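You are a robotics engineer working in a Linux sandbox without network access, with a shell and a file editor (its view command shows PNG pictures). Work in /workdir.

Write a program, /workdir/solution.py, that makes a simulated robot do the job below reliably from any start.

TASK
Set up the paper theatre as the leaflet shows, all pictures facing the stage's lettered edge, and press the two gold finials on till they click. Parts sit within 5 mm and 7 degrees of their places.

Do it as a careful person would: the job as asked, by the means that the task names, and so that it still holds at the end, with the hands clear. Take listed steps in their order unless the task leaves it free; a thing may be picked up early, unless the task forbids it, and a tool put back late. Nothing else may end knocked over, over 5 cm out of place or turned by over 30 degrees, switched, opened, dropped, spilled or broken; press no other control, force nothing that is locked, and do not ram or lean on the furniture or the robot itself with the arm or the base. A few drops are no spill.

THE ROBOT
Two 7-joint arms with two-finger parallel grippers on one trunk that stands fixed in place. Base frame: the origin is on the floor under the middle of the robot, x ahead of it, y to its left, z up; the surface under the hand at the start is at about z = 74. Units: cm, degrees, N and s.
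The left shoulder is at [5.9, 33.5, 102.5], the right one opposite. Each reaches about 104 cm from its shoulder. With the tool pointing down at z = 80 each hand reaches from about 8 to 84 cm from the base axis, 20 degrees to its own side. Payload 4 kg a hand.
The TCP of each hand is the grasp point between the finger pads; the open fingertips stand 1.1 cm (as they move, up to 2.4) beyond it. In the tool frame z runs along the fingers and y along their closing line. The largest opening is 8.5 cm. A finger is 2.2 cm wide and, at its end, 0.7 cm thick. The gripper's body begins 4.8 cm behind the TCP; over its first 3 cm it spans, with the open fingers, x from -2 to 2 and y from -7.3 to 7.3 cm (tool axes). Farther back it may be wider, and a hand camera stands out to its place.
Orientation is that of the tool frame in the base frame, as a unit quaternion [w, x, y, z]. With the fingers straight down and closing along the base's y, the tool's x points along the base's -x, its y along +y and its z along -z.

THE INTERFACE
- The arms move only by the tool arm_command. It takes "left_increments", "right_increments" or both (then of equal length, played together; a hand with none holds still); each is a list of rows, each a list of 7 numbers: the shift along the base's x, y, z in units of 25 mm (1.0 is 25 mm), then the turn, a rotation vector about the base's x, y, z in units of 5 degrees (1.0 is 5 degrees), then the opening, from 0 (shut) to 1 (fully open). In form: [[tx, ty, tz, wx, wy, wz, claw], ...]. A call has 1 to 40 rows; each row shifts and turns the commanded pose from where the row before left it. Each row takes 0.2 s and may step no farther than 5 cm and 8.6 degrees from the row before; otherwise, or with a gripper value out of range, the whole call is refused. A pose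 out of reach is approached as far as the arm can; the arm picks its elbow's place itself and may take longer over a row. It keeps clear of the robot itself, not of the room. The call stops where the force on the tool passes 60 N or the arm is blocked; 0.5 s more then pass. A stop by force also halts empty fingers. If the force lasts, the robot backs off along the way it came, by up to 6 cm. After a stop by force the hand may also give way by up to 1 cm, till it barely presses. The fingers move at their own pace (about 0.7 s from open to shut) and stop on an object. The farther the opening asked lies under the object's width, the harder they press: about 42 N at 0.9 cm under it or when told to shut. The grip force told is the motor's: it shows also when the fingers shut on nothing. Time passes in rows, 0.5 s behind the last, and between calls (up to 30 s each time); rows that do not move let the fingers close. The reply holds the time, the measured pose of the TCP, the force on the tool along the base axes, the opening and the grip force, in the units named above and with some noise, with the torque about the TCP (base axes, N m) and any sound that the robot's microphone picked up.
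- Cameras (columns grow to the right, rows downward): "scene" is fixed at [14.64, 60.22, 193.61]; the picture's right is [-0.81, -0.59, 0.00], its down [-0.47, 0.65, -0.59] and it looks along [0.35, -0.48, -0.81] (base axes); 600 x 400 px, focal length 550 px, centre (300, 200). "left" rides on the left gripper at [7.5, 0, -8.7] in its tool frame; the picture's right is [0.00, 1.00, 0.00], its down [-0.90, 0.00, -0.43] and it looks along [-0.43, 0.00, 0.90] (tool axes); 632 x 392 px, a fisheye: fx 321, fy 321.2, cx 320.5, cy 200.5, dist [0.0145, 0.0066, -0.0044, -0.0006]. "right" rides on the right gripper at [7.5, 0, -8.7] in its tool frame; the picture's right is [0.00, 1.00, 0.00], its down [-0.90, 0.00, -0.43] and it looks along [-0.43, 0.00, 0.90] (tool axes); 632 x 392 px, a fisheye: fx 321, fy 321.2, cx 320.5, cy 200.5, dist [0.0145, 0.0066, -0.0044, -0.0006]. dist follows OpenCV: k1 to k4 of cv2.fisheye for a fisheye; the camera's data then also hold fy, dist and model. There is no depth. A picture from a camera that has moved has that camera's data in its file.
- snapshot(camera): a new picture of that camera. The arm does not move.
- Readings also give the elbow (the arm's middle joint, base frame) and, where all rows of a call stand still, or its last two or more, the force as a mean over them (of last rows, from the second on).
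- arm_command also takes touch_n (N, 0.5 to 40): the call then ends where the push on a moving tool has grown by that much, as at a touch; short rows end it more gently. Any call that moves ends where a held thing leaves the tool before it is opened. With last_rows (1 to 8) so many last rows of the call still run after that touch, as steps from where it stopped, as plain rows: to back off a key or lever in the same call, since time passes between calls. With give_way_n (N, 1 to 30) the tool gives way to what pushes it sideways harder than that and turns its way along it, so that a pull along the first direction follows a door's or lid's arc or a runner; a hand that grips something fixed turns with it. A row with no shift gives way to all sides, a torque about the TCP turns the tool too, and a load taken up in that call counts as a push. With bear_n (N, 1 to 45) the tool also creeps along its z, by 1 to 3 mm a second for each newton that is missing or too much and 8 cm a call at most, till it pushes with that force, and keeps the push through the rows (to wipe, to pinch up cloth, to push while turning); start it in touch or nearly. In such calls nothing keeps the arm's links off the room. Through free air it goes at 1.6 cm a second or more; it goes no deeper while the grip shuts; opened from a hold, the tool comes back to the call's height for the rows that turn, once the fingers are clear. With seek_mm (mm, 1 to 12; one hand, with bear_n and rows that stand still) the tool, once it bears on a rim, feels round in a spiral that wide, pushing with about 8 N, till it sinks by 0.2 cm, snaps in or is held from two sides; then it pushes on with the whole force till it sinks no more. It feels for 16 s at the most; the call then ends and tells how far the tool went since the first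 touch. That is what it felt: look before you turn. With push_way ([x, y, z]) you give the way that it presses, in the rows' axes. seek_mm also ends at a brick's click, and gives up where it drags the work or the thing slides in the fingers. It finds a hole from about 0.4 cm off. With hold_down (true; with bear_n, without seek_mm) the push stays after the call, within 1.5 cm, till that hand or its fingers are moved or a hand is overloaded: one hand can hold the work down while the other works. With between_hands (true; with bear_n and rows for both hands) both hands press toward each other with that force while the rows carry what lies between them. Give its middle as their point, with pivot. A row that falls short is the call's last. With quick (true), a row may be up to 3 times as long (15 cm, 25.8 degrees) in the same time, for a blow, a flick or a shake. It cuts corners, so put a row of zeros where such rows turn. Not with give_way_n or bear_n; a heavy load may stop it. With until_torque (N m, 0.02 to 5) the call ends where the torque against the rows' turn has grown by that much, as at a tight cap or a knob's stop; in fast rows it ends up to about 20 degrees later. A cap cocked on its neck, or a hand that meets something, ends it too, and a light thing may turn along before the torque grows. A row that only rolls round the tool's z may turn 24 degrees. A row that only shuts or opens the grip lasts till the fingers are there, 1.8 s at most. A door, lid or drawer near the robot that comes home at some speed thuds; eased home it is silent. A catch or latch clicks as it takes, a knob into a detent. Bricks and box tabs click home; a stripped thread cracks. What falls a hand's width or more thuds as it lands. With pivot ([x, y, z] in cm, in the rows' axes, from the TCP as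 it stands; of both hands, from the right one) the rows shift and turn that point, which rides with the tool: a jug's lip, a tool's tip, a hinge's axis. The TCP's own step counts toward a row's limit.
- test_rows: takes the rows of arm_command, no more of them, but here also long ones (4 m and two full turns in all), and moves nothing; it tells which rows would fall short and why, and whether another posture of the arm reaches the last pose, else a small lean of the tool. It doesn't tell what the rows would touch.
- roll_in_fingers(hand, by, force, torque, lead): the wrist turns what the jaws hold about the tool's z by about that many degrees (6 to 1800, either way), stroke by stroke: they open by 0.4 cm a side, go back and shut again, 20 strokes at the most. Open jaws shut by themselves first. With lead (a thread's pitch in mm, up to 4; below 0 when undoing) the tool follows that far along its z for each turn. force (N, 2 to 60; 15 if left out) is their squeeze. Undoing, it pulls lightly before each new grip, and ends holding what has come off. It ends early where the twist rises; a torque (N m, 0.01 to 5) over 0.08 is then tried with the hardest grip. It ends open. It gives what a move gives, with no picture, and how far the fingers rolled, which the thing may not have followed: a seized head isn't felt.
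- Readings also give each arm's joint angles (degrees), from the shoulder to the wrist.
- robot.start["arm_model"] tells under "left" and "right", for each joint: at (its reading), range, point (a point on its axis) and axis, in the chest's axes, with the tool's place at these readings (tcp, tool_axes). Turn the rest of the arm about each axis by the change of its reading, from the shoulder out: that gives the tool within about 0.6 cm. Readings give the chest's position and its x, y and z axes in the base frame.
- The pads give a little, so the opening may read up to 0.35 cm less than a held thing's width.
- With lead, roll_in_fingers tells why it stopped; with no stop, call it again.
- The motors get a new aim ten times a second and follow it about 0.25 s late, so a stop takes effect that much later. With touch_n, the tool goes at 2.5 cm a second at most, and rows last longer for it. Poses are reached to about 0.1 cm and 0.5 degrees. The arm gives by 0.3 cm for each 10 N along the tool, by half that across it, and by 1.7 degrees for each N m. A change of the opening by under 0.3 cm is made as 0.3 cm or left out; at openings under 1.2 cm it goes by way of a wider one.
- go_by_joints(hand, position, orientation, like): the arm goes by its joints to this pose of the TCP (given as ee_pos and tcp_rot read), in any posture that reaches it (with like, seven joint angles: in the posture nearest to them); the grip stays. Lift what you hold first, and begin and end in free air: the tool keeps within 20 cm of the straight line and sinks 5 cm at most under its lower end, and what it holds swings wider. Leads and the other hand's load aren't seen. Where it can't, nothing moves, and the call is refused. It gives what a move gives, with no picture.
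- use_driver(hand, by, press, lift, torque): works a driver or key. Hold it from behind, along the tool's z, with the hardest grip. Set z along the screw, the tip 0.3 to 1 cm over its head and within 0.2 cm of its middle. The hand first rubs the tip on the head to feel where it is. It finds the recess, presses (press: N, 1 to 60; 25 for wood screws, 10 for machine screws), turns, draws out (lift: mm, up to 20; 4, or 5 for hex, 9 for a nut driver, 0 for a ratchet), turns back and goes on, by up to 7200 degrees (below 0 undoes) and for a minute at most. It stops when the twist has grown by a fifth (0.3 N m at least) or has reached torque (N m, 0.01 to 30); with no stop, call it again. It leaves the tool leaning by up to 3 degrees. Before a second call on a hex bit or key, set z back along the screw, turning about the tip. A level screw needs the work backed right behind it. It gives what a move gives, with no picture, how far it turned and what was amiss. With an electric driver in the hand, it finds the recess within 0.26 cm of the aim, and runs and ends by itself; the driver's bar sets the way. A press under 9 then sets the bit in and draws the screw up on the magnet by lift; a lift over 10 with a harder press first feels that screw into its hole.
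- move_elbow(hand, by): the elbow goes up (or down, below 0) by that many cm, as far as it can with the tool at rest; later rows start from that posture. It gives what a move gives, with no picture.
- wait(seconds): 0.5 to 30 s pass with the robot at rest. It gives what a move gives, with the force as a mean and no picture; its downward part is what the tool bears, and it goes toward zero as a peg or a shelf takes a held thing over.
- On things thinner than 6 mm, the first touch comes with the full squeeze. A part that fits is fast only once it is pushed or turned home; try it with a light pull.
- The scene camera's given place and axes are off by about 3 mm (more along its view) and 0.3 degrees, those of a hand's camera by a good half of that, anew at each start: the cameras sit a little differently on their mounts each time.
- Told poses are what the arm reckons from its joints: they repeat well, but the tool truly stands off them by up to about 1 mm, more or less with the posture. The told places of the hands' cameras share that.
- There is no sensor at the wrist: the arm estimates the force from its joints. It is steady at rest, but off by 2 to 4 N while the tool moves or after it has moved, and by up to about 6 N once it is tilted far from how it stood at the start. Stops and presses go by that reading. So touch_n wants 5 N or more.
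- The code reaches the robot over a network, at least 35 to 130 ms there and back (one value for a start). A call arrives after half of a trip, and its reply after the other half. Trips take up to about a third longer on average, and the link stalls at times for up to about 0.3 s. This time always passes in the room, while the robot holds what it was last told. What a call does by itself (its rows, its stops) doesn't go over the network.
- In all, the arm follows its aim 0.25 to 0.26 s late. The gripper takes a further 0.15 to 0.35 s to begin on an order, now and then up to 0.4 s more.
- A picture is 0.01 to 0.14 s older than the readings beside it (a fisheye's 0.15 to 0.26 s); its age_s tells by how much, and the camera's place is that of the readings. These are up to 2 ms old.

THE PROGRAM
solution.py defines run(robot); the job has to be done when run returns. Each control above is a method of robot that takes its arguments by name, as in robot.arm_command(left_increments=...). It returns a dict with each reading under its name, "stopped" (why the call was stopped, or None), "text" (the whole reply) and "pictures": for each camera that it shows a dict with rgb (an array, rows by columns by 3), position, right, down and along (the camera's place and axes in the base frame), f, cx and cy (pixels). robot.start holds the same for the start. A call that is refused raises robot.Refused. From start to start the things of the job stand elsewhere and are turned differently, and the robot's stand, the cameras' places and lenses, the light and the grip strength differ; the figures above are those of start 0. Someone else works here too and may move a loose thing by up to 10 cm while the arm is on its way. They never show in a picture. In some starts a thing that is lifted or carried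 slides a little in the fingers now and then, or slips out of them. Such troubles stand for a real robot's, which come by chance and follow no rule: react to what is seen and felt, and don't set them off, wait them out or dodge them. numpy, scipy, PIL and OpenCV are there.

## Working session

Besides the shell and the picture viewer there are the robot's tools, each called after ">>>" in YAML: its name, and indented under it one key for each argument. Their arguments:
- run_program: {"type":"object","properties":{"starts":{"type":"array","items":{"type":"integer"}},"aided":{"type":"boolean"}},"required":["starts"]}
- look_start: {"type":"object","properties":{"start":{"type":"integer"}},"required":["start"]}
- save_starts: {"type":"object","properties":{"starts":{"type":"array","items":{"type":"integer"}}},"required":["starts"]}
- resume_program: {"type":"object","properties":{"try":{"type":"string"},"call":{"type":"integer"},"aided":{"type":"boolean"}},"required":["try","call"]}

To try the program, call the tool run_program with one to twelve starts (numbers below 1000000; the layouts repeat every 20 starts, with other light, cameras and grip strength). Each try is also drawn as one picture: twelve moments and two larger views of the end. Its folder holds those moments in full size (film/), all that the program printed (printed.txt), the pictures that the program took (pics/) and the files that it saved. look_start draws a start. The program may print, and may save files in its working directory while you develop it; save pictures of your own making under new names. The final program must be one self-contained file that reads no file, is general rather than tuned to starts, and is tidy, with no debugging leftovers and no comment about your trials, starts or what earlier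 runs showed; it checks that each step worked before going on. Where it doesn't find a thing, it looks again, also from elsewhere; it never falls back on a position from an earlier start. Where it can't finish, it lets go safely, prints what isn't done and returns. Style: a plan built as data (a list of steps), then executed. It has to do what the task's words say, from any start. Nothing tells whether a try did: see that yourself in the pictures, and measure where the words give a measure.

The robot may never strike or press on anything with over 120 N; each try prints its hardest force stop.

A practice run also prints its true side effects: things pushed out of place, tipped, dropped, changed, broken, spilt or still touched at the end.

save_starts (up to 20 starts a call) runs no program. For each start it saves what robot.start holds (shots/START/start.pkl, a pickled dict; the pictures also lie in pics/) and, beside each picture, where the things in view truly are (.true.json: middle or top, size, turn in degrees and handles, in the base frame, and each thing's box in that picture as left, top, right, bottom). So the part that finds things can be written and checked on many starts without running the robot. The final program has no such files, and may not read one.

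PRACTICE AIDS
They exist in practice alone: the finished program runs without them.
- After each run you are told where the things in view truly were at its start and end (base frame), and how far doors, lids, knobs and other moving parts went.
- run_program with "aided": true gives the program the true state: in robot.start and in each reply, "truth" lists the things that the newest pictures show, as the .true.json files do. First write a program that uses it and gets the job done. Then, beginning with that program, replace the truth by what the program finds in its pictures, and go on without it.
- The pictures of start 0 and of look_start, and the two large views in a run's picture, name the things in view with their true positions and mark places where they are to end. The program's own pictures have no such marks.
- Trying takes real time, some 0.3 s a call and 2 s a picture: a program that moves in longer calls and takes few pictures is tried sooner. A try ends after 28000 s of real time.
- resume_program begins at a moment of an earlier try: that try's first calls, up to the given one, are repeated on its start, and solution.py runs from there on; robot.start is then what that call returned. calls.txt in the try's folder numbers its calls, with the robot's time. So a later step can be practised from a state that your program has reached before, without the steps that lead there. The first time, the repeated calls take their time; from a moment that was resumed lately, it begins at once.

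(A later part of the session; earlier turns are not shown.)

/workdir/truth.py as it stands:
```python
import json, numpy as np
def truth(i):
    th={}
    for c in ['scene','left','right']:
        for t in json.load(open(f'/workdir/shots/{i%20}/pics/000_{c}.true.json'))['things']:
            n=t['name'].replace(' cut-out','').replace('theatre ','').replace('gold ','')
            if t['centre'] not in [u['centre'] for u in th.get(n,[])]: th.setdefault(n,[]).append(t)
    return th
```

```bash
cd /workdir; cat src/g_skills.py src/h_plan.py
```

```text
# ---------------------------------------------------------------- taking and setting parts

PLAY = 1.2                      # how much wider than a part the fingers stand around it
LIFT = 2.0                      # how far a part is drawn straight up out of its board

# A way to take a part: the tool's pose in the base frame and in the part's, and the poses that lead there.
# A pinch is the width of a part that lies so flat that the fingertips have to feel for the table beside it.
Hold = namedtuple("Hold", "merit take grip opening pinch way", defaults=[0, None])


def rated_poses(arm, obstacles, part, pose, grip, rise, most_cost):
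    """The tool poses for one grip on the variants of a part's pose: (merit, tool pose), the best first."""
    found, planner = [], Planner(arm.chain, obstacles, part.thickness + PLAY)
    for variant, cost in part.variants:
        tool = pose @ variant @ grip
        spare = arm.chain.spare(raised(tool, rise))
        if cost > most_cost or spare < LEAST_SPARE + 0.1 or cost and any(merit > 4 - cost for merit, _ in found):
            continue
        room = planner.clearance(tool)
        joints = planner.posture(tool, 10) if room > TIGHT + 0.05 else None
        if joints is not None:
            ease, swing = min(arm.chain.room(joints) / 30, 1), np.abs(joints - arm.joints).max() / 6
            found.append((1.5 * min(room, 1.2) + 0.3 * min(spare, 4) + ease - swing - cost, tool))
    return sorted(found, key=lambda entry: -entry[0])


def holds_on(rig, arm, part):
    """The ways to take a part that stands upright."""
    obstacles = rig.obstacles(arm, part)
    return [Hold(merit + rating, take, grip, part.thickness + PLAY + 0.4 * abs(aim_of(inverse(part.pose) @ take)[5]))
            for grip, merit in part.grips for rating, take in rated_poses(arm, obstacles, part, part.pose, grip, LIFT, 7)[:3]]


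def choose_hold(rig, arm, part, holds):
    """The best of these holds by which the part can also be set in its place, or None."""
    around, others = rig.obstacles(arm), rig.obstacles(arm, part)
    options = [(hold.merit + rating, index, put) for index, hold in enumerate(holds)
               for rating, put in rated_poses(arm, others, part, rig.scene.place_of(part), hold.grip, part.depth + 1, 2)[:4]]
    options.sort(key=lambda option: -option[0])
    way_to = cache(lambda index: Planner(arm.chain, around, holds[index].opening).route(arm.tool, arm.joints, holds[index].take))
    for _, index, put in options[:40]:
        hold, there = holds[index], way_to(index)
        laden = Planner(arm.chain, others, part.thickness, apply(inverse(hold.grip), part.points))
        if there and laden.route(raised(hold.take, LIFT), there[1], part.waiting(put), 10):
            return hold._replace(way=there[0])
    return None


def first_reachable(rig, arm, holds, run_up=0.0):
    """The first of these holds to which there is a way; it may end in a straight run along the fingers."""
    obstacles = rig.obstacles(arm)
    for hold in holds:
        route = Planner(arm.chain, obstacles, hold.opening).route(arm.tool, arm.joints, hold.take @ shift(z=-run_up))
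        if route:
            return hold._replace(way=route[0] + [hold.take @ shift(z=1 - back) for back in np.arange(run_up, 0, -1)])
    return None


def seize(rig, arm, part, hold):
    """Brings the fingers around a part, shuts them and notes how it sits in them."""
    rig.set_opening(arm, hold.opening)
    split = max((index + 1 for index, step in enumerate(hold.way) if isinstance(step, Leap) or gap(step, hold.take)[0] > 3.5),
                default=0)
    rig.follow(arm, hold.way[:split])
    check_unmoved(rig, part, rig.snapshot(arm))
    rig.follow(arm, hold.way[split:], touch_n=12)
    if hold.pinch and rig.slide(arm, 1.3 * arm.tool[:3, 2], 0.15, touch_n=6)["stopped"]:
        rig.slide(arm, (fingertip(arm.opening) - fingertip(hold.pinch)) * arm.tool[:3, 2])
    off = inverse(arm.tool) @ hold.take
    rig.set_opening(arm, max(hold.pinch - 0.6, 0.0))
    if not arm.asked + 0.15 < arm.opening < hold.opening - PLAY + 0.3:
        rig.set_opening(arm, hold.opening)
        raise Trouble(f"the fingers missed the {part.name}")
    arm.load, arm.carried = part, nudge((off[0, 3], 0, off[2, 3], 0, rotvec(off)[1], 0)) @ inverse(hold.grip)
    part.put(None)


def pick_up(rig, arm, part, hold):
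    seize(rig, arm, part, hold)
    rig.slide(arm, LIFT * UP, 0.7)


def take(rig, arm, part):
    """Looks at a part on its board, grips it and draws it out."""
    def best_hold():
        hold = choose_hold(rig, arm, part, holds_on(rig, arm, part))
        if hold is None:
            raise Trouble(f"the {arm.hand} hand finds no grip for the {part.name}")
        return hold

    board = part.base
    rig.set_opening(arm, part.thickness + PLAY)
    near = best_hold().take
    beside = front_of(part.pose) if isinstance(part, CutOut) else aim_of(near)[3] + 90
    view = look_at(rig, arm, part, Sight(beside, 52, 19), near)
    track(rig, board, view)
    pose = measure(rig, part, [view], part.pose, part.leeway)
    if pose is None:
        part.lose(part.pose)
        raise Trouble(f"the {part.name} isn't to be seen on its board")
    part.put(pose, board)
    pick_up(rig, arm, part, best_hold())


def puts_for(rig, arm):
    """The tool's poses with its load in its place, the best first."""
    part = arm.load
    rated = rated_poses(arm, rig.obstacles(arm), part, rig.scene.place_of(part), inverse(arm.carried), part.depth + 1, 2)
    return [put for _, put in rated[:10]]


def suits_place(rig, arm):
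    """Whether the hand, as it holds its load, can get it to its place."""
    return not arm.asked and any(rig.route(arm, arm.load.waiting(put)) for put in puts_for(rig, arm))


def bring_over(rig, arm):
    """Carries the load to just over its place and looks at both there; gives the tool's pose at the place."""
    scene, part, puts = rig.scene, arm.load, puts_for(rig, arm)
    variant = inverse(scene.place_of(part)) @ puts[rig.go(arm, *map(part.waiting, puts))] @ arm.carried
    view = rig.snapshot(arm)
    held = part.in_fingers(view, arm.tool @ arm.carried)
    arm.carried = inverse(arm.tool) @ held
    if isinstance(part, Finial):
        return measure_peg(part, view, scene.place_of(part)) @ variant @ inverse(arm.carried)
    track(rig, scene.stage, view, part.boxes.moved(held))
    return scene.place_of(part) @ variant @ inverse(arm.carried)


def lower_into(rig, arm, put):
    """Lowers the load gently, then more firmly; tells how far short of the bottom it stays."""
    part, foot = arm.load, arm.carried[:3, 3]
    over = raised(put, max(arm.tool[2, 3] - put[2, 3], part.depth + 0.8))
    rig.drive(arm, [between(arm.sent, over, 0.5), over, raised(put, part.depth + 0.4)], still=1)
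    offset = (apply(put, foot) - apply(arm.tool, foot)) * (1, 1, 0)
    if norm(offset) > 0.07:
        rig.slide(arm, offset)
    rig.slide(arm, -(part.depth + 0.48) * UP, 0.25, touch_n=8)
    if 0.25 < arm.tool[2, 3] - put[2, 3] < part.depth + 0.25:
        rig.press(arm, 12)
    return arm.tool[2, 3] - put[2, 3]


def inspect_load(rig, arm):
    """Shows the load to the other hand's camera, to learn how it sits in the fingers now."""
    part, other, side = arm.load, rig.other(arm), 1 if arm.hand == "left" else -1
    grip = shift(*inverse(arm.carried)[:3, 3])
    rig.go(arm, *(placed(x, side * y, z, yaw) @ inverse(grip) @ inverse(arm.carried)
                  for z, (x, y), yaw in product((101, 108), ((36, 10), (42, 16)), 90 - side * np.array((90, 60, 115)))))
    rig.set_opening(other, 8.5)
    held, flat = arm.tool @ arm.carried, isinstance(part, CutOut)
    view = look_at(rig, other, part, Sight(front_of(held), 25, 23), pose=held)
    slides = [held @ grip @ nudge((x, 0, z, 0, angle, 0)) @ inverse(grip) for angle, x, z
              in product(range(-30, 31, 2), np.arange(-1.5, 1.6, 0.3), np.arange(-2.7, 1.6, 0.3) if flat else (0,))]
    guess = slides[match_poses(part.edges, slides, [view], 0.2).argmax()]
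    pose = measure(rig, part, [view], guess, (1, 0.05, flat, 0, 5, 0))
    rig.rest(other)
    if pose is None:
        raise Trouble(f"the {part.name} isn't to be seen in the fingers")
    slide = inverse(held) @ pose
    arm.carried = arm.carried @ nudge((slide[0, 3], 0, slide[2, 3], 0, rotvec(slide)[1], 0))


def let_go(rig, arm, base):
    part = arm.load
    part.put(arm.tool @ arm.carried, base)
    arm.load = None
    rig.set_opening(arm, arm.opening + (0.7 if isinstance(part, Finial) else PLAY))


def insert(rig, arm):
    """Brings the load into its place; where it doesn't go in, looks at it again and tries a little to each side."""
    part = arm.load
    for attempt in range(3):
        put = bring_over(rig, arm)
        across = unit(put[:3, 1] * (1, 1, 0))
        for x, y in ((0, 0), *part.pecks) if attempt or isinstance(part, Finial) else ((0, 0),):
            short = lower_into(rig, arm, shift(*x * np.cross(UP, across) + y * across) @ put)
            if short < part.slack:
                return
            rig.slide(arm, (max(part.depth - short, 0) + 1.2) * UP)
            if abs(short - part.depth) > 0.4:
                break
        if not isinstance(part, Finial):
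            inspect_load(rig, arm)
        if isinstance(part, Arch):
            sight_posts(rig, OTHER[arm.hand])
            rig.rest(rig.other(arm))
    raise Trouble(f"the {part.name} won't go into its place")


def in_place(scene, part, pose):
    """Whether a pose is the part's place; a round part may be turned any way about its axis."""
    if pose is None:
        return False
    off = inverse(scene.place_of(part)) @ pose
    distance, angle = gap(off, np.eye(4) if isinstance(part, CutOut) else turn(2, yaw_of(off)))
    return distance < 0.4 and angle < 5


def seen_in_place(rig, part, view):
    """Whether this view shows the part in its place; notes how it stands there."""
    pose = measure(rig, part, [view], rig.scene.place_of(part), np.maximum(part.leeway, (0.3, 0.1, 0.3, 2.5, 3, 0)))
    if not in_place(rig.scene, part, pose):
        return False
    part.put(pose, rig.scene.stage)
    return True


def looks_in_place(rig, arm, part):
    """Whether a part stands in its place; looks again from elsewhere before it says no."""
    stage = rig.scene.stage
    ahead = front_of(stage.pose) - toward_arm(arm, part.pose) if isinstance(part, CutOut) else 0
    for view in islice(views_of(rig, arm, part, np.add(ahead, (0, 35, -35, 70, -70)), 52, 20), 3):
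        track(rig, stage, view)
        if seen_in_place(rig, part, view):
            return True
    return False


def confirm(rig, arm, part):
    if not looks_in_place(rig, arm, part):
        part.lose(part.pose)
        raise Trouble(f"the {part.name} isn't seen in its place")


def holds_on_fallen(rig, arm, part):
    """The ways to take a part however it lies: best so that it can go to its place, else so that the other hand can take it."""
    obstacles, place, holds = rig.obstacles(arm, part), rig.scene.place_of(part), []
    direct = [(variant @ grip, 4 + merit, 0) for variant, cost in part.variants if not cost for grip, merit in part.grips]
    others = [apply(grip, Gripper.at(part.thickness + PLAY).points) for grip, _, _ in direct[::3]]
    for index, (grip, merit, pinch) in enumerate([*direct, *part.rescues()]):
        take, width = part.pose @ grip, pinch or part.thickness
        if take[2, 2] > 0.1 or arm.chain.spare(raised(take, 5)) < LEAST_SPARE or arm.chain.ease(take) < 6:
            continue
        room = min(obstacles.clearance(take @ shift(z=-back), width + play) for back, play in ((0, 0), (0, PLAY), (2, PLAY)))
        if room < TIGHT:
            continue
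        if index < len(direct):
            freedom = 2.0 * bool(rated_poses(arm, obstacles, part, place, grip, part.depth + 1, 2))
        else:
            freedom = min(np.median([Gripper.at(width).boxes.moved(grip).distance(points) for points in others]), 2.0)
        if freedom > 0.4:
            holds.append(Hold(merit + min(room, 1) + freedom - 2 * take[2, 2], take, grip, width + PLAY, pinch))
    return sorted(holds, key=lambda hold: -hold.merit)


def gather(rig, part):
    """Picks a fallen part up with the nearer hand, or else the other one; gives that arm."""
    for arm in sorted(rig.arms.values(), key=lambda arm: norm(arm.chain.shoulder - part.pose[:3, 3])):
        rig.rest(rig.other(arm))
        hold = first_reachable(rig, arm, holds_on_fallen(rig, arm, part)[:40], 4.0)
        if hold is not None:
            pick_up(rig, arm, part, hold)
            return arm
    raise Trouble(f"no hand finds a grip on the fallen {part.name}")


def offers(arm):
    """Tool poses at which the hand holds its load about upright in front of the robot, the easiest first."""
    side, rated = 1 if arm.hand == "left" else -1, []
    for (x, y, z), yaw, slant in product(((40, 0, 97), (42, -6, 100), (46, 0, 105)), range(0, 360, 15), range(-45, 46, 15)):
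        tool = turn(2, yaw) @ turn(1, slant) @ inverse(arm.carried)
        tool[:3, 3] = x, side * y, z
        tilt, lean = np.abs(aim_of(tool)[4:])
        if tilt < 100 and lean < 50 and side * tool[1, 2] < 0 and arm.chain.ease(tool) > 12:
            rated.append((abs(slant) / 15 + lean / 30 + x / 8 + side * tool[1, 2] - min(arm.chain.ease(tool), 30) / 15, tool))
    return [tool for _, tool in sorted(rated, key=lambda entry: entry[0])]


def hand_over(rig, giver):
    """The other hand takes the load by a grip that suits its place, else so that it can hand it back; gives that arm."""
    part, taker, tools = giver.load, rig.other(giver), offers(giver)
    rig.set_opening(taker, part.thickness + PLAY)
    for attempt in range(4):
        rig.go(giver, *tools[:30])
        fit = fit_pose(part.all_edges, giver.tool @ giver.carried, [rig.snapshot(giver)], (0.2, 0.1, 0.2, 3, 4, 1))
        if fit.share > 0.5:
            giver.carried = inverse(giver.tool) @ fit.pose
        part.put(giver.tool @ giver.carried)
        try:
            hold = choose_hold(rig, taker, part, holds_on(rig, taker, part))
            if hold is None and attempt > 1:
                hold = first_reachable(rig, taker, holds_on_fallen(rig, taker, part)[:40], 4.0)
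            if hold is not None:
                seize(rig, taker, part, hold)
                giver.load = None
                rig.set_opening(giver, min(giver.opening + PLAY, 8.5))
                rig.slide(giver, -7 * giver.tool[:3, 2])
                rig.rest(giver)
                return taker
        finally:
            part.put(None)
        tools = [tool for tool in tools if gap(tool, giver.tool)[1] > 25]
    raise Trouble(f"the {part.name} can't be handed over")


def set_part(rig, hand, name):
    scene, part = rig.scene, rig.scene.parts[name]
    arm = next((arm for arm in rig.arms.values() if arm.load is part), rig.arms[hand])
    if part.base is None and arm.load is None:
        find_fallen(rig, part)
        part.lost_at = apply(part.pose, part.focus)[:2]
        if in_place(scene, part, part.pose):
            return part.put(part.pose, scene.stage)
        arm = gather(rig, part)
    rig.rest(rig.other(arm))
    if part.base in scene.boards:
        take(rig, arm, part)
    if arm.load is part:
        for _ in range(2):
            if suits_place(rig, arm):
                break
            arm = hand_over(rig, arm)
        if part.lost_at is not None:
            inspect_load(rig, arm)
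        insert(rig, arm)
        let_go(rig, arm, scene.stage)
    confirm(rig, arm, part)


def sight_posts(rig, hand):
    """The posts have play in their holes: sees from two sides how each of them leans."""
    arm, stage = rig.arms[hand], rig.scene.stage
    rig.rest(rig.other(arm))
    for post in map(rig.scene.parts.get, POSTS):
        views = list(islice(views_of(rig, arm, post, (-45, 45, -110, 110), 48, 20), 2))
        for view in views[-1:]:
            track(rig, stage, view)
        pose = measure(rig, post, views, rig.scene.place_of(post), post.leeway)
        if pose is None:
            raise Trouble(f"the {post.name} doesn't stand in its place")
        post.put(pose, stage)


# ---------------------------------------------------------------- the finials

def find_finial(rig, arm, part):
    """Finds a loose finial, and sees from close by how it lies."""
    searches = iter(FINIAL_SEARCH)
    while part.pose is None:
        aim = next(searches, None)
        if aim is None:
            raise Trouble(f"the {part.name} is nowhere to be seen")
        hover(rig, arm, aim)
        spot_finials(rig, [rig.snapshot(arm)])
    sides = views_of(rig, arm, part, (-50, 40, 130, -140, -95, 85) if part.pose[0, 3] > 45 else (-110, 150, 70, -60), 58, 17)
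    views = list(islice(sides, 1))
    spot_finials(rig, views)
    if views and part.pose is not None:
        part.put(measure_finial(rig, part, views + list(islice(sides, 1)), part.pose[:3, 3]))
    if part.pose is None:
        raise Trouble(f"the {part.name} isn't where it was seen")


def askew(grip, most_tilt):
    """How far from plumb a finial held so stays, with the tool tilted by up to so much and its camera on top."""
    x, y, z = -grip[2, :3]
    slant = np.degrees(np.arctan2(x, z))
    return np.hypot(wrap(slant - np.clip(slant, -most_tilt, 10)), np.degrees(np.arcsin(y)))


def holds_on_ball(rig, arm, part):
    """The ways to take a finial however it lies; first those by which it can be stood up."""
    obstacles, socket, holds = rig.obstacles(arm, part), -part.pose[:3, 2], []
    bearing = np.degrees(np.arctan2(socket[1], socket[0]))
    for swerve, tilt in product((-8, 8, *range(0, 360, 20)), (-30, -15, 0, 8, 16, 24, 32)):
        at_ball = tool_pose((*part.pose[:3, 3], bearing + swerve, tilt, 0))
        ease = arm.chain.ease(at_ball)
        if arm.chain.spare(raised(at_ball, LIFT + 2)) < LEAST_SPARE + 0.1 or ease < 6:
            continue
        x, y, z = socket @ at_ball[:3, :3]
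        opening = 2 * max(BALL_RADIUS, BALL_HEIGHT * abs(y) + COLLAR_RADIUS * np.hypot(x, z)) + PLAY
        for beyond, aside in ((0.7, 0), (0.5, 0), (0.35, 0), (0.5, 0.55), (0.5, -0.55), (0.2, 0)):
            take = at_ball @ shift(aside, 0, beyond - fingertip(part.thickness))
            if obstacles.clearance(take, opening) > TIGHT + 0.03:
                grip = inverse(part.pose) @ take
                merit = 4 * min(beyond, 0.6) - 2 * abs(aside) - 3 * abs(y) + min(ease / 30, 1) - abs(tilt) / 60
                stands = askew(grip, STANDING_TILT) < MOST_ASKEW - 1
                holds.append(Hold(merit + stands * (4 - askew(grip, STANDING_TILT - 10) / 15), take, grip, opening))
                break
    return sorted(holds, key=lambda hold: -hold.merit)


def take_finial(rig, arm, part):
    """Picks a finial up; if it stands upright, so that it can go on to its peg."""
    rig.set_opening(arm, 8.5)
    find_finial(rig, arm, part)
    hold = choose_hold(rig, arm, part, holds_on(rig, arm, part)) if part.pose[2, 2] > 0.99 else None
    hold = hold or first_reachable(rig, arm, holds_on_ball(rig, arm, part))
    if hold is None:
        raise Trouble(f"the {arm.hand} hand finds no grip for the {part.name}")
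    pick_up(rig, arm, part, hold)


def set_down(rig, arm):
    """Stands the load on free table, or else lays it there pointing the way that the next grip on a finial needs."""
    part, chain, obstacles, options = arm.load, arm.chain, rig.obstacles(arm), []
    fingers, others = Gripper.at(part.thickness).points, bulk_of(rig.scene.standing() + rig.scene.slabs)
    spots = [spot for spot in np.array(FREE_SPOTS) if others.distance(spot[None] + UP) > 4.5]
    for yaw, tilt in product(range(0, 360, 12), range(-STANDING_TILT, 31, 6)):
        tool = tool_pose((0, 0, 0, yaw, tilt, 0))
        pose = tool @ arm.carried
        lean, bearing = np.degrees([np.arccos(np.clip(pose[2, 2], -1, 1)), np.arctan2(pose[1, 2], pose[0, 2])])
        rests = 9 - lean / 6 if lean < MOST_ASKEW else -abs(lean - 92) / 10 - abs(bearing) / 40
        rests -= max(-tilt - 30, 0) * max(abs(wrap(yaw)) - 25, 0) / 500
        resting = apply(pose, part.points)[:, 2].min()
        lowest = min(resting, apply(tool, fingers)[:, 2].min() - 0.12)
        for spot in spots if resting - lowest < 0.35 else ():
            put = shift(*spot - (*pose[:2, 3], lowest)) @ tool
            if chain.ease(put) > 10:
                options.append((rests + min(chain.ease(put) / 15, 1.5) - abs(tilt) / 100, put))
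    puts = (put for _, put in sorted(options, key=lambda option: -option[0])
            if obstacles.clearance(put, part.thickness + PLAY) > 0.1)
    rig.go(arm, *(raised(put, LIFT) for put in islice(puts, 150)))
    rig.slide(arm, (0.03 - LIFT) * UP, 0.4, touch_n=8)
    let_go(rig, arm, None)
    rig.slide(arm, LIFT * UP)


def grip_for_peg(rig, arm, part):
    """Takes a finial, and sets it down and takes it anew till the grip suits its peg."""
    for _ in range(5):
        if arm.load is None:
            take_finial(rig, arm, part)
        if askew(inverse(arm.carried), 45) < 3 and suits_place(rig, arm):
            return
        set_down(rig, arm)
    raise Trouble(f"no grip on the {part.name} suits its peg")


def press_on_top(rig, arm, part):
    """Pushes a finial that sits on its peg down with the shut fingertips."""
    rig.back_off(arm)
    rig.set_opening(arm, 0.0)
    yaw, obstacles = aim_of(arm.tool)[3], rig.obstacles(arm)
    tools = (tool_pose((*part.pose[:3, 3] + 0.8 * UP, yaw + swerve, tilt, 0)) @ shift(z=-BALL_RADIUS - fingertip(0))
             for tilt, swerve in product((0, -10, -20, -30), (0, -40, 40, -80, 80, -130, 130, 180)))
    rig.go(arm, *(tool for tool in tools if arm.chain.spare(tool) > 2 and obstacles.clearance(tool, 0) > TIGHT))
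    rig.press(arm, 30)
    rig.slide(arm, 2 * UP)


def press_finial(rig, hand, name):
    arm, part = rig.arms[hand], rig.scene.parts[name]
    rig.rest(rig.other(arm))
    if part.base is not rig.scene.stage:
        grip_for_peg(rig, arm, part)
        part.clicks_before = rig.clicks
        insert(rig, arm)
        rig.press(arm, 22)
        let_go(rig, arm, rig.scene.stage)
    confirm(rig, arm, part)
    if rig.clicks == part.clicks_before:
        press_on_top(rig, arm, part)
        confirm(rig, arm, part)
    if rig.clicks == part.clicks_before:
        raise Trouble(f"the {name} hasn't clicked")


STANDING_TILT, MOST_ASKEW = 72, 21
FREE_SPOTS = [(x, y, TABLE_Z) for x, y in product((36, 32, 40), (-28, -22, -34, -40))]
FINIAL_SEARCH = [(x, y, 100, yaw, tilt, 0) for x, y, yaw, tilt in
                 ((58, -32, 0, 0), (72, -36, 0, 15), (58, -42, 60, 0), (66, -18, -60, 0), (42, -28, 0, 0), (44, 0, 0, 0), (66, 10, 0, 10))]


# ---------------------------------------------------------------- the job

def check_theatre(rig):
    """Looks at the whole theatre from in front, and closely at each part that doesn't show there."""
    scene, unsure = rig.scene, list(rig.scene.parts.values())
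    for hand, swerve in (("right", 25), ("left", -25)):
        arm = rig.arms[hand]
        rig.rest(rig.other(arm))
        rig.set_opening(arm, 8.5)
        with suppress(Unseen):
            view = look_at(rig, arm, scene.stage, Sight(front_of(scene.stage.pose) + swerve, 55, 36))
            track(rig, scene.stage, view)
            unsure = [part for part in unsure if not seen_in_place(rig, part, view)]
    for part in unsure:
        arm = rig.arms["left" if part.pose[1, 3] > 0 else "right"]
        rig.rest(rig.other(arm))
        if not looks_in_place(rig, arm, part):
            raise Trouble(f"the {part.name} isn't seen in its place")


def clear_hands(rig):
    """Sets down what a hand may still hold, and draws both hands back."""
    for arm in rig.arms.values():
        if arm.load is not None:
            with suppress(Trouble):
                set_down(rig, arm)
        if arm.load is not None:
            rig.slide(arm, (TABLE_Z - arm.tool[2, 3]) * UP, 0.5, touch_n=6)
            let_go(rig, arm, None)
        rig.back_off(arm)
    for arm in rig.arms.values():
        rig.rest(arm)


PLAN = [
    ("look the table over", survey),
    ("calibrate the right camera", calibrate, "right"),
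    ("calibrate the left camera", calibrate, "left"),
    ("set the cottage", set_part, "left", "cottage"),
    ("set the fir tree", set_part, "left", "fir tree"),
    ("set the apple tree", set_part, "right", "apple tree"),
    ("set the backdrop", set_part, "left", "backdrop"),
    ("set the tulip", set_part, "left", "tulip"),
    ("set the sunflower", set_part, "left", "sunflower"),
    ("set the pink flower", set_part, "right", "pink flower"),
    ("set the toadstool", set_part, "left", "toadstool"),
    ("set the snail", set_part, "right", "snail"),
    ("set the first post", set_part, "right", "first post"),
    ("set the second post", set_part, "right", "second post"),
    ("see how the posts lean", sight_posts, "right"),
    ("set the arch", set_part, "right", "arch"),
    ("press the first finial on", press_finial, "right", "first finial"),
    ("press the second finial on", press_finial, "right", "second finial"),
    ("check the theatre", check_theatre),
    ("clear the hands", clear_hands),
]
ATTEMPTS = 6


def carry_out(rig, action, arguments):
    """Does one step; after trouble it backs off, looks the table over and takes the step up again."""
    for attempt in range(ATTEMPTS):
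        try:
            if attempt:
                for arm in rig.arms.values():
                    rig.back_off(arm)
                survey(rig)
            action(rig, *arguments)
            return True
        except Trouble as trouble:
            print(f"Trouble: {trouble}.")
    return False


def run(robot):
    rig = Rig(robot)
    for index, (_, action, *arguments) in enumerate(PLAN):
        if not carry_out(rig, action, arguments):
            with suppress(Trouble):
                clear_hands(rig)
            print(f"Not done: {'; '.join(words for words, *_ in PLAN[index:-1])}.")
            return
    print("The theatre is set up.")
```

```bash
cd /workdir; cat src/f_looking.py
```

```text
# ---------------------------------------------------------------- looking

# From where a thing is best seen: the direction from it to the eye, and how far off.
Sight = namedtuple("Sight", "bearing elevation distance")
WORK_AREA = (36, 92, -56, 60)
ADRIFT = (1, 1, 1, 10, 10, 10)  # the leeway of a part that nothing guides
SURVEYS = ({"left": (52, 17, 104, 0, 5, 0), "right": (52, -19, 104, 0, 5, 0)},
           {"left": (46, 36, 106, -15, 10, 0), "right": (48, -6, 106, 0, 10, 0)},
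           {"left": (48, 6, 106, 0, 10, 0), "right": (46, -36, 106, 15, 10, 0)})


def front_of(pose):
    """The bearing toward which a part's picture faces."""
    return yaw_of(pose) - 90


def toward_arm(arm, pose):
    """The bearing from a pose to the arm's shoulder."""
    x, y, _ = arm.chain.shoulder - pose[:3, 3]
    return np.degrees(np.arctan2(y, x))


def outlooks(rig, arm, thing, pose, sight, near):
    """Tool poses from which the hand's camera would see a thing well: the best, and likest to near, first."""
    screens = rig.scene.screens(thing) + rig.other(arm).bulk(thing)
    own, near, target = Gripper.at(arm.opening).boxes, aim_of(near), apply(pose, thing.focus)

    @cache
    def seen_from(swerve, rise, farther):
        way = turn(2, sight.bearing + swerve) @ turn(1, -min(sight.elevation + rise, 88))
        eye = target + (sight.distance + farther) * way[:3, 0]
        points = apply(pose, thing.edges(apply(inverse(pose), eye)).points)
        some = points[::len(points) // 40 + 1]
        return eye, some[~screens.hide(eye, some)], len(points) / max(len(some), 1), len(points)

    def cost(option):
        swerve, rise, farther, spin, tilt = option
        return abs(swerve) / 300 + abs(rise) / 200 + farther / 80 + abs(spin) / 600 + abs(tilt - 0.5 * near[4]) / 500

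    waiting, whole = [], max(seen_from(0, 0, 0)[3], 1)
    options = product((0, -20, 20, -40, 40), (0, 12, -12, 24), (0, 5, 11),
                      (0, -30, 30, -60, 60, -90, 90, -135, 135, 180), (0, 20, -20, 40, -40))
    for index, option in enumerate(sorted(options, key=cost)):
        while waiting and waiting[0][0] <= cost(option):
            yield heappop(waiting)[2]
        eye, points, weight, _ = seen_from(*option[:3])
        tool = tool_pose((0, 0, 0, near[3] + option[3], option[4], 0))
        tool[:3, 3] = eye - (tool @ arm.camera)[:3, 3]
        if len(points) and arm.chain.spare(tool) > 1.5 and arm.chain.ease(tool) > 8:
            camera = Camera(arm.lens, tool @ arm.camera, own.moved(tool))
            share = min(1.0, weight * (camera.sees(points) & camera.frames(camera.project(points), 25)).sum() / whole)
            if share > 0.3:
                heappush(waiting, (cost(option) + 0.7 * (1 - share), index, tool))
    while waiting:
        yield heappop(waiting)[2]


def look_at(rig, arm, thing, sight, near=None, pose=None):
    """Takes the hand to where it sees the thing, and gives its view."""
    obstacles = rig.obstacles(arm)
    tools = outlooks(rig, arm, thing, thing.pose if pose is None else pose, sight, arm.tool if near is None else near)
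    clear = (tool for tool in tools if all(obstacles.clearance(tool, opening) > 1.0 for opening in (arm.opening, 2.0)))
    for tool in islice(clear, 25):
        route = rig.route(arm, tool)
        if route is not None:
            rig.follow(arm, route[0])
            return rig.snapshot(arm)
    raise Unseen(f"the {arm.hand} hand can't get a view of the {thing.name}")


def views_of(rig, arm, thing, swerves, elevation, distance):
    """Views of a thing from those of these sides that the hand can get to, counted from the arm's own side."""
    for swerve in swerves:
        with suppress(Unseen):
            yield look_at(rig, arm, thing, Sight(toward_arm(arm, thing.pose) + swerve, elevation, distance))


def dressed(scene, slab):
    """The edges of a slab together with those of the parts on it, as a function of the eye."""
    riders = scene.riders(slab)

    def edges(eye):
        sets = []
        for thing, local in [(slab, np.eye(4))] + [(part, part.local) for part in riders]:
            own = thing.edges(apply(inverse(local), eye)).moved(local)
            others = sum((part.boxes.moved(part.local) for part in riders if part is not thing),
                         Boxes() if thing is slab else slab.boxes.moved(shift(z=-0.2)))
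            sets.append(own.only(~others.hide(eye, own.points)))
        return Edges.joined(sets)

    return edges


def around(pose, shifts, turns):
    return np.array([pose @ placed(x, y, 0, yaw) for yaw, x, y in product(turns, shifts, shifts)])


def find_slabs(scene, views):
    """Searches the whole table for the stage and the boards, which it tells apart by what stands on them."""
    found = {}
    for kind in ([scene.stage], scene.boards):
        rim, rated = partial(slab_edges, kind[0].size, kind[0].to_table), []
        for pose in sweep_level(views, rim(50 * UP), kind[0].top, WORK_AREA, range(0, 180, 3)):
            near = around(pose, np.arange(-2.4, 2.5, 0.4), range(-4, 5, 2))
            fit = fit_pose(rim, near[match_poses(rim, near, views, 0.4).argmax()], views, (1, 1, 0, 0, 0, 3), (0.6, 0.3))
            for slab, flip in product(kind if fit.count > 25 else (), (0, 180)):
                whole = fit_pose(dressed(scene, slab), fit.pose @ turn(2, flip), views, (0.5, 0.5, 0, 0, 0, 1), (0.3, 0.15))
                stayed = slab.pose is not None and gap(whole.pose, slab.pose)[0] < 15 and gap(whole.pose, slab.pose)[1] < 60
                if whole.share > 0.25:
                    rated.append((whole.share * whole.count * (3 if stayed else 1), slab, whole.pose))
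        for _, slab, pose in sorted(rated, key=lambda entry: -entry[0]):
            if slab not in found and all(gap(pose, other)[0] > 20 for other in found.values()):
                found[slab] = pose
    return found


def find_room(scene, views):
    """Finds the leaflet, and the right wall by the end of the green table top."""
    poses = [placed(x, y, TABLE_Z, yaw) for x, y, yaw
             in product(np.arange(75, 97, 1.5), np.arange(-21, 22, 1.5), range(-105, -74, 3))]
    scores = match_poses(scene.leaflet.edges, poses, views, 1.0, most=60)
    fit = fit_pose(scene.leaflet.edges, poses[scores.argmax()], views, (2, 2, 0, 0, 0, 4), (1.2, 0.6, 0.3))
    if scores.max() > 0.35 and fit.share > 0.3:
        scene.leaflet.put(fit.pose)
    end = Edges.line((40, 0, 0), (95, 0, 0), (0, -1, 0), (0, 1, 0.3), 0.0, spacing=1.0)
    poses = [shift(0, y, TABLE_Z) for y in np.arange(-74, -50, 0.5)]
    scores = match_poses(lambda eye: end, poses, views, 1.2, scene.screens())
    if scores.max() > 0.4:
        end = poses[scores.argmax()][1, 3]
        scene.wall = end + np.clip(UNSEEN_WALL - 2 - end, 0.5, 2)


def gold_balls(scene, view, screens):
    """The gold balls that one view shows lying about: (how sure, middle)."""
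    _, reddish, yellowish = np.moveaxis(view.tones, -1, 0)
    gold = np.clip((yellowish - 0.9) / 0.5, 0, 1) * np.clip((0.95 - np.abs(reddish - 0.6)) / 0.3, 0, 1)
    gold = cv2.GaussianBlur(gold.astype(np.float32), (0, 0), 1.5)
    spots = np.stack(np.meshgrid(np.arange(25, 105, 0.4), np.arange(-68, 68, 0.4), 0), -1).reshape(-1, 3)
    spots[:, 2] = scene.ground(spots) + BALL_RADIUS
    spots = spots[sample(gold, view.project(spots))[:, 0] > 0.3]
    spots = spots[view.sees(spots + 0.5 * UP) & ~screens.hide(view.eye, spots + 0.5 * UP, 0.4)]
    if not len(spots):
        return []
    toward = unit(view.eye - spots)
    first, angle = unit(np.cross(toward, (0.6, 0.8, 0.01)))[:, None], np.arange(12)[:, None] * np.pi / 6
    ring = np.cos(angle) * first + np.sin(angle) * np.cross(toward[:, None], first)
    inside, outside = (sample(gold, view.project(spots[:, None] + radius * ring))[..., 0].mean(1) for radius in (0.75, 1.7))
    scores, balls = inside - outside, []
    while scores.max() > 0.3:
        best = scores.argmax()
        fit = fit_pose(Finial.ball, shift(*spots[best]), [view], (0.5, 0.5, 0.3, 0, 0, 0), (0.5, 0.25), screens)
        if fit.share > 0.4 and fit.count > 9:
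            balls.append((scores[best] * fit.count, fit.pose[:3, 3]))
        scores[norm(np.cross(spots - spots[best], toward[best])) < 2.0] = 0
    return balls


def spot_finials(rig, views):
    """Notes where the loose finials lie; one that isn't in sight stays where it was last seen."""
    scene, held = rig.scene, [arm.load for arm in rig.arms.values()]
    loose = [part for part in map(scene.parts.get, FINIALS) if part.base is not scene.stage and part not in held]
    screens = scene.screens(*loose) + (Boxes() if scene.leaflet.pose is None else bulk_of([scene.leaflet]))
    seen = sorted((ball for view in views for ball in gold_balls(scene, view, screens)), key=lambda ball: -ball[0])
    hidden = [part.pose[:3, 3] for part in loose if part.pose is not None
              and not any(view.sees(part.pose[None, :3, 3] + 0.5 * UP, screens)[0] for view in views)]
    balls = []
    for ball in [middle for _, middle in seen] + hidden:
        if len(balls) < len(loose) and all(norm(ball - other) > 2.1 for other in balls):
            balls.append(ball)
    for part in loose:
        if part.pose is not None:
            balls.sort(key=lambda ball: norm(ball - part.pose[:3, 3]))
        part.put(shift(*balls.pop(0)) if balls else None)


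def hover(rig, arm, aim):
    """Takes the open hand to an aim high over the table, or near it."""
    side = 1 if arm.hand == "left" else -1
    rig.go(arm, *(tool_pose(np.add(aim, (0, 0, rise, side * spin, 0, 0))) for spin, rise in product((0, 25, -40), (0, 6))))
    rig.set_opening(arm, 8.5)


def survey(rig):
    """Looks over the table from above, from further places as long as something is missing."""
    views, arms = [], [arm for arm in rig.arms.values() if arm.load is None]
    for arm in rig.arms.values():
        if arm not in arms:
            rig.rest(arm)
    for aims in SURVEYS:
        for arm in sorted(arms, key=lambda arm: -abs(aims[arm.hand][1])):
            hover(rig, arm, aims[arm.hand])
        views += [rig.snapshot(arm) for arm in arms]
        found = find_slabs(rig.scene, views)
        if len(found) == len(rig.scene.slabs):
            for slab, pose in found.items():
                slab.put(pose)
            find_room(rig.scene, views + [rig.view(rig.robot.snapshot(camera="scene")["pictures"]["scene"])])
            return spot_finials(rig, views)
    raise Trouble("the stage and the two boards aren't all to be seen")


def calibrate(rig, hand):
    """Learns how the hand's camera sits on its mount, by seeing the stage from four sides."""
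    arm, stage, side = rig.arms[hand], rig.scene.stage, 1 if hand == "left" else -1
    rig.rest(rig.other(arm))
    rig.set_opening(arm, 8.5)
    views = []
    for quarter, (x, y) in enumerate(((-8, 7), (0, -2), (-5, 7), (0, -2))):
        aims = [(*stage.pose[:3, 3] + (x, side * y, height), side * 90 * quarter, 0, 0) for height in (13, 18, 24)]
        rig.go(arm, *(arm.chain.drawn_in(tool_pose(aim), 2.0) for aim in aims))
        views.append(rig.snapshot(arm))
    edges = dressed(rig.scene, stage)
    fits = [fit_pose(edges, stage.pose @ turn(2, flip), views, (1, 1, 0, 0, 0, 3), (0.6, 0.3)) for flip in (0, 180)]
    mount, fit = fit_mount(edges, max(fits, key=lambda fit: fit.count).pose, views, arm.mount)
    if fit.share < 0.45:
        raise Trouble("the stage isn't where it was seen")
    arm.mount = mount
    stage.put(fit.pose)


def track(rig, slab, view, *held):
    """Takes the slab's pose anew from a close view."""
    screens = rig.scene.screens(slab, *rig.scene.riders(slab)) + sum(held, Boxes())
    fit = fit_pose(dressed(rig.scene, slab), slab.pose, [view], (0.5, 0.5, 0, 0, 0, 1), (0.5, 0.25, 0.1), screens)
    if fit.share < 0.3 or fit.count < 20:
        raise Trouble(f"the {slab.name} isn't where it was seen")
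    slab.put(fit.pose)


def check_unmoved(rig, part, view):
    """Makes sure that a part, or the board that carries it, is still where it was seen."""
    scene, board = rig.scene, part.base
    thing, edges = (part, part.all_edges) if board is None else (board, dressed(scene, board))
    fit = fit_pose(edges, thing.pose, [view], (0.5, 0.5, 0, 0, 0, 0), screens=scene.screens(thing, *scene.riders(thing)))
    if fit.expected > 12 and (fit.share < 0.25 or gap(fit.pose, thing.pose)[0] > 0.4):
        raise Trouble(f"the {thing.name} has moved")


def measure(rig, part, views, guess, leeway):
    """The part's pose near a guess, or None if it isn't seen there."""
    fit = fit_pose(part.edges, guess, views, leeway, screens=rig.scene.screens(part))
    return fit.pose if fit.share > 0.35 and fit.count > 10 else None


def resting_poses(scene, part, patch, fall):
    """Poses of a part that has fallen so, all over a patch: one set for each way that it may be turned."""
    steps = np.arange(-patch.radius, patch.radius, 0.8)
    spots = np.array([(x, y, 0) for x, y in product(steps, steps) if np.hypot(x, y) < patch.radius]) + patch.pose[:3, 3]
    body = part.points[::len(part.points) // 30] - part.focus
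    for yaw in np.linspace(0, 360, int(np.clip(6 * norm(body).max(), 26, 72)), endpoint=False):
        way = turn(2, yaw) @ turn(0, fall[0]) @ turn(1, fall[1])
        points = spots[:, None] + apply(way, body)
        rises = (scene.ground(points.reshape(-1, 3)).reshape(len(spots), -1) - points[..., 2]).max(1) + 0.1
        poses = np.tile(way, (len(spots), 1, 1))
        poses[:, :3, 3] = spots + rises[:, None] * UP - apply(way, part.focus)
        yield poses


def measure_fallen(rig, part, patch, views):
    """The pose of a part that lies, leans or stands anyhow on a patch; None if it isn't there."""
    scene, middle = rig.scene, shift(*(part.points.min(0) + part.points.max(0)) / 2)
    screens, best = scene.screens(part), Fit(None, 0, 0)
    fitted = partial(fit_pose, part.all_edges, views=views, leeway=ADRIFT, spans=(0.6, 0.4, 0.25, 0.1), screens=screens)

    def guesses():
        board, local = scene.home_of(part)
        yield [board.pose @ local, scene.place_of(part)]
        for fall in part.falls:
            rated = []
            for poses in resting_poses(scene, part, patch, fall):
                scores = match_poses(part.all_edges, poses, views, 0.35, screens, most=40)
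                rated.append((scores.max(), poses[scores.argmax()]))
            yield [pose for _, pose in sorted(rated, key=lambda entry: -entry[0])[:3]]

    for poses in guesses():
        fits = [fitted(pose) for pose in poses]
        fits += [fitted(fit.pose @ middle @ turn(0, 180) @ inverse(middle)) for fit in fits if fit.share > 0.6]
        best = max([best] + [fit for fit in fits if fit.count > 70], key=lambda fit: fit.share ** 4 * fit.count)
        if best.share > 0.82:
            break
    return best.pose if best.share > 0.7 else None


def find_fallen(rig, part):
    """Searches where the part was lost, then all round that, and looks at what it finds from close by."""
    patches = [Patch(*part.lost_at + 14 * np.array(step)) for step in product((0, -1, 1), repeat=2)]
    for patch in sorted(patches, key=lambda patch: norm(patch.pose[:2, 3] - part.lost_at)):
        arm = rig.arms["left" if patch.pose[1, 3] > 0 else "right"]
        rig.rest(rig.other(arm))
        rig.set_opening(arm, 8.5)
        views = list(islice(views_of(rig, arm, patch, (0, -90, 90, 180, -45, 45), 60, 31), 4))
        part.put(measure_fallen(rig, part, patch, views) if views else None)
        if part.pose is not None:
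            close = Patch(*apply(part.pose, part.focus)[:2], radius=5)
            views += islice(views_of(rig, arm, close, (45, -45, 135, -135), 58, 21), 2)
            fit = fit_pose(part.all_edges, part.pose, views, ADRIFT, screens=rig.scene.screens(part))
            part.put(fit.pose if fit.share > 0.65 else None)
        if part.pose is not None:
            return
    raise Trouble(f"the {part.name} is nowhere to be seen")


def measure_finial(rig, part, views, middle):
    """The pose of a finial whose ball is near this point, whichever way it is turned; None if there is none."""
    screens = rig.scene.screens(part)
    ball = fit_pose(part.ball, shift(*middle), views, (0.4, 0.4, 0.4, 0, 0, 0), (0.6, 0.3), screens).pose
    floor = shift(*ball[:2, 3], rig.scene.ground(ball[None, :3, 3])[0])
    lying = abs(ball[2, 3] - floor[2, 3] - BALL_RADIUS) < 0.6
    if lying:
        ball = fit_pose(part.ball, raised(floor, BALL_RADIUS), views, (0.4, 0.4, 0.03, 0, 0, 0), (0.6, 0.3), screens).pose
    turns = [turn(2, 137.5 * index) @ turn(1, np.degrees(np.arccos(0.4 - (index + 0.5) / 65))) for index in range(90)]
    scores = np.array([match_poses(part.edges, [ball @ way], views, 0.1, screens)[0] for way in turns])
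    fits = [fit_pose(part.edges, ball @ turns[index], views, (0.06, 0.06, 0.06, 10, 10, 0), (0.3, 0.15, 0.1), screens)
            for index in np.argsort(-scores)[:4]]
    best = max(fits, key=lambda fit: fit.share * fit.count)
    standing = fit_pose(part.edges, raised(floor, BALL_HEIGHT), views, part.leeway, (0.3, 0.15, 0.1), screens)
    best = standing if standing.share > best.share and standing.count > 15 else best
    return best.pose if best.share > 0.5 and best.count > 15 else None


def measure_peg(part, view, place):
    """A finial's place, by its peg."""
    near = around(place, np.arange(-0.9, 0.91, 0.1), (0,))
    fit = fit_pose(part.peg, near[match_poses(part.peg, near, [view], 0.1).argmax()], [view], part.leeway, (0.2, 0.1))
    if fit.share < 0.5:
        raise Trouble(f"the peg for the {part.name} isn't to be seen")
    return fit.pose
```

```bash
cd /workdir; ls runs | tail -8; cat lg.sh; cat lib.py; cat src/z_debug.py
```

```text
019_start116
020_start0
021_start104
021_start107
021_start108
021_start109
021_start114
021_start117
#!/bin/bash
# lg.sh run from to : compact log
awk -v a=$2 -v b=$3 '{n=substr($0,2,3)+0} n>=a && n<=b' /workdir/runs/$1/log.txt | grep -v "snapshot" | sed "s/{'stopped in.*STOP/STOP/; s/  */ /g; s/\[ /[/g; s/ \]/]/g; s/E \[[^]]*\]//; s/'touch_n': /t/" | cut -c1-${4:-165}
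"""Loads the sources for offline tests."""
import sys, glob, pickle, time
sys.path.insert(0,'/workdir')
from truth import truth
for f in sorted(glob.glob('/workdir/src/[a-h]_*.py')): exec(compile(open(f).read(),f,'exec'))
np.set_printoptions(precision=2,suppress=True,linewidth=200)
def load(f): return pickle.load(open(f,'rb'))
def draw(v,edges,im=None,k=2,col=(255,255,0)):
    if im is None: im=cv2.resize(np.ascontiguousarray(v.lens['rgb'][:,:,::-1]),None,fx=k,fy=k,interpolation=cv2.INTER_CUBIC)
    if edges is not None and len(edges.points):
        e=edges.only(v.sees(edges.points))
        for u in v.project(e.points): cv2.circle(im,(int((u[0]+.5)*k),int((u[1]+.5)*k)),1,col,-1)
    return im
def true_scene(scene,i):
    T=truth(i); st=T['stage'][0]; out={scene.stage:placed(*st['centre'][:2],77,st['yaw'])}
    for b,n,o in ((scene.boards[0],'toadstool',(4,-11)),(scene.boards[1],'snail',(-8.5,-8))):
        t=T[n][0]; out[b]=placed(*t['centre'][:2],75.6,t['yaw'])@shift(-o[0],-o[1])
    return out
class Dummy:
    def __init__(s,i): s.start=load(f'/workdir/shots/{i}/start.pkl')
exec(open('/workdir/src/z_debug.py').read().split("def state_of")[1].split("class Spy")[0].join(["def state_of",""]))
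_rigs={}
def snap(run,call):
    """(rig as it was, view, truth) of a saved snapshot"""
    if run not in _rigs:
        class D: start=load(f'/workdir/runs/{run}/first.pkl')
        _rigs[run]=Rig(D)
    rig=_rigs[run]; d=load(f'/workdir/runs/{run}/s{call:04d}.pkl'); restore(rig,d['state'])
    v=rig.view(d['picture'],rig.arms[d['camera']].mount if d['camera']!='scene' else np.zeros(6))
    return rig,v,d['truth']
def calls(run): return sorted(int(f[-8:-4]) for f in glob.glob(f'/workdir/runs/{run}/s[0-9]*.pkl'))
def ortho(v,c,half,s,up=UP,step=.5,g=.7):
    """picture around point c on the plane facing the eye"""
    from cam import grid,gamma
    d=unit(c-v.eye); ex=unit(np.cross(d,up)); ey=np.cross(ex,d)
    u,w=np.meshgrid(np.arange(-half[0],half[0],1/s),np.arange(half[1],-half[1],-1/s))
    px=v.project(c+u[...,None]*ex+w[...,None]*ey).astype(np.float32)
    im=gamma(cv2.remap(np.ascontiguousarray(v.lens['rgb'][:,:,::-1]),px[...,0],px[...,1],cv2.INTER_CUBIC),g)
    return grid(im,(-half[0],half[0]),(-half[1],half[1]),s,step) if step else im
def sheet(ims,cols,f='/workdir/tmp/a.png'):
    h=max(i.shape[0] for i in ims); w=max(i.shape[1] for i in ims)
    ims=[cv2.copyMakeBorder(i,0,h-i.shape[0],0,w-i.shape[1],0) for i in ims]; ims+=[ims[0]*0]*(-len(ims)%cols)
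    cv2.imwrite(f,np.vstack([np.hstack(ims[k:k+cols]) for k in range(0,len(ims),cols)]))


# ================================================================ DEBUG LAYER
import pickle, time, traceback, base64, zlib
np.set_printoptions(precision=2, suppress=True, linewidth=200)
DBG = dict(call=0, t=0.0, snap=0, truth={}, rig=None, step=0)
_logf = open("log.txt", "w")


def log(*a, show=False):
    s = f"[{DBG['call']:3d} {DBG['t']:5.0f}] " + " ".join(str(x) for x in a)
    _logf.write(s + "\n"); _logf.flush()
    if show: print(s)


def state_of(rig):
    sc = rig.scene
    things = [sc.leaflet, *sc.slabs, *sc.parts.values()]
    return dict(wall=sc.wall, step=DBG['step'], call=DBG['call'],
                things={t.name: (t.base and t.base.name, t.local) for t in things},
                arms={h: dict(tool=a.tool, joints=a.joints, opening=a.opening, asked=a.asked, sent=a.sent, mount=a.mount, camera=a.camera,
                              load=a.load and a.load.name, carried=a.carried) for h, a in rig.arms.items()})


def restore(rig, st, readings=True):
    sc = rig.scene
    things = {t.name: t for t in [sc.leaflet, *sc.slabs, *sc.parts.values()]}
    sc.wall = st['wall']
    for n, (b, l) in st['things'].items():
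        things[n].base, things[n].local = things.get(b), l
    for h, d in st['arms'].items():
        for k, v in d.items():
            if readings or k not in ('tool', 'joints', 'opening'):
                setattr(rig.arms[h], k, things.get(v) if k == 'load' else v)


class Spy:
    def __init__(self, robot):
        self.r, self.Refused, self.start = robot, robot.Refused, RESUME['first'] if RESUME else robot.start
        DBG['first'] = {k: v for k, v in self.start.items()}
        pickle.dump(DBG['first'], open("first.pkl", "wb"))

    def __getattr__(self, name):
        def call(**kw):
            pred = None
            if name == 'arm_command' and not any('increments' not in k for k in kw):
                a = DBG['rig'].arms['left' if 'left_increments' in kw else 'right']
                q, P = a.joints, a.tool.copy()
                for r in np.array(kw[a.hand + '_increments']):
                    N = nudge([0, 0, 0, *r[3:6] * 5]) @ P; N[:3, 3] = P[:3, 3] + r[:3] * 2.5; P = N
                    q, pl = a.chain.follow(q, P)
                    if q is None: break
                pred = None if q is None else pl[3]
                q0 = a.joints
            rep = getattr(self.r, name)(**kw)
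            if pred is not None and not rep['stopped'] and len(kw[a.hand + '_increments']) > 3:
                DBG.setdefault('moves', []).append((DBG['call'] + 1, a.hand, q0, a.tool, kw[a.hand + '_increments'], rep[a.hand + '_joint angles'], rep[a.hand + '_elbow'], pred, rep['time'] - DBG['t']))
                pickle.dump(DBG['moves'], open('moves.pkl', 'wb'))
            DBG['call'] += 1
            DBG['t'] = rep.get('time', DBG['t'])
            for t in rep.get('truth', []) if isinstance(rep.get('truth'), list) else (rep.get('truth') or {}).get('things', []):
                DBG['truth'].setdefault(t['name'], {})[DBG['call']] = DBG['truth'].get(t['name'], {}).get(DBG['call'], []) + [t]
            if name == 'snapshot':
                DBG['snap'] += 1
                pic = rep['pictures'][kw['camera']]
                pickle.dump(dict(picture=pic, camera=kw['camera'], state=state_of(DBG['rig']), truth=rep.get('truth')), open(f"s{DBG['call']:04d}.pkl", "wb"))
                log('snapshot', kw['camera'])
            else:
                h = kw.get('hand') or ('left' if 'left_increments' in kw else 'right')
                opts = {k: v for k, v in kw.items() if 'increments' not in k and k not in ('hand', 'position', 'orientation', 'like')}
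                if 'like' in kw: opts = f"J {np.round(rep[h + '_joint angles'])}" + (' LIKEOFF' if np.abs(np.subtract(rep[h + '_joint angles'], kw['like'])).max() > 10 else '')
                extra = {k: v for k, v in rep.items() if not k.startswith(('left', 'right', 'chest')) and k not in ('time', 'stopped', 'text', 'pictures', 'truth') and not k.startswith(('stopped in', 'stops so', 'hardest'))}
                log(name[:4], h[0], len(kw.get(h + '_increments', [])), opts or '', aim_of(pose_of(rep[h + '_ee_pos'], rep[h + '_tcp_rot'])),
                    'F', np.array(rep[h + '_wrist_force']).round(1), 'op', rep[h + '_opening'], rep[h + '_grasp_force'], 'E', np.round(rep[h + '_elbow']), '' if pred is None or rep['stopped'] or norm(pred - rep[h + '_elbow']) < 1.5 else f"OFF {norm(pred - rep[h + '_elbow']):.1f}", extra or '',
                    ('STOP ' + rep['stopped'][:90]) if rep['stopped'] else '')
            return rep
        return call


def true_of(name):
    key = [k for k in DBG['truth'] if name.split()[-1 if 'post' in name or 'finial' in name else 0] in k]
    if not key: return None
    c = max(DBG['truth'][key[0]])
    return [(c, t['centre'], t['yaw'], t['tilt']) for t in DBG['truth'][key[0]][c]]


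def overlay(tag, view, edges):
    im = cv2.resize(np.ascontiguousarray(view.lens['rgb'][:, :, ::-1]), None, fx=2, fy=2, interpolation=cv2.INTER_CUBIC)
    if len(edges.points):
        for u in view.project(edges.only(view.sees(edges.points)).points):
            cv2.circle(im, (int(2 * u[0] + 1), int(2 * u[1] + 1)), 1, (255, 255, 0), -1)
    cv2.imwrite(f"o{DBG['call']:04d}_{tag}.jpg", im)


_fit_pose = fit_pose
def fit_pose(edges_of, pose, views, leeway, spans=(0.5, 0.25, 0.1), screens=None):
    fit = _fit_pose(edges_of, pose, views, leeway, spans, screens)
    import sys
    who = sys._getframe(1).f_code.co_name
    if who not in ('<genexpr>', 'find_slabs', 'find_room', '<listcomp>', 'calibrate'):
        d = inverse(pose) @ fit.pose
        name = getattr(getattr(edges_of, '__self__', None), 'name', 'slab')
        log('fit', who, name, f"share {fit.share:.2f} n {fit.count}", 'moved', d[:3, 3], rotvec(d), 'at', fit.pose[:3, 3], round(yaw_of(fit.pose), 1),
            '' if name == 'slab' else true_of(name) or '')
        overlay(name.replace(' ', '_'), views[-1], edges_of(apply(inverse(fit.pose), views[-1].eye)).moved(fit.pose))
    return fit


_fit_mount = fit_mount
def fit_mount(*a):
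    mount, fit = _fit_mount(*a)
    log('mount', mount, f"share {fit.share:.2f} n {fit.count}", fit.pose[:3, 3], round(yaw_of(fit.pose), 2), true_of('stage') or '')
    return mount, fit


_Trouble_init = Trouble.__init__
def _tinit(self, *a):
    Exception.__init__(self, *a)
    log('TROUBLE', *a)
Trouble.__init__ = _tinit

_Rig_init = Rig.__init__
def _rinit(self, robot):
    _Rig_init(self, robot)
    DBG['rig'] = self
    if RESUME is not None:
        restore(self, RESUME)
Rig.__init__ = _rinit
RESUME = None


def traced(index, action):
    def step(rig, *arguments):
        DBG['step'] = index
        pickle.dump(state_of(rig), open(f"step{index:02d}_c{DBG['call']:04d}.pkl", "wb"))
        log('STEP', index, action.__name__, *arguments, f'cpu {time.process_time():.0f}')
        return action(rig, *arguments)
    step.__name__, step.__doc__ = action.__name__, action.__doc__
    return step


_run = run
def run(robot):
    first = 0 if RESUME is None else RESUME['step']
    if RESUME is not None:
        DBG['call'] = RESUME['call']
    PLAN[:] = [(step[0], traced(i, step[1]), *step[2:]) for i, step in enumerate(PLAN) if i >= first]
    try:
        _run(Spy(robot))
    except Exception:
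        log(traceback.format_exc(), show=True)
    log('END', f'cpu {time.process_time():.0f}', show=True)
```

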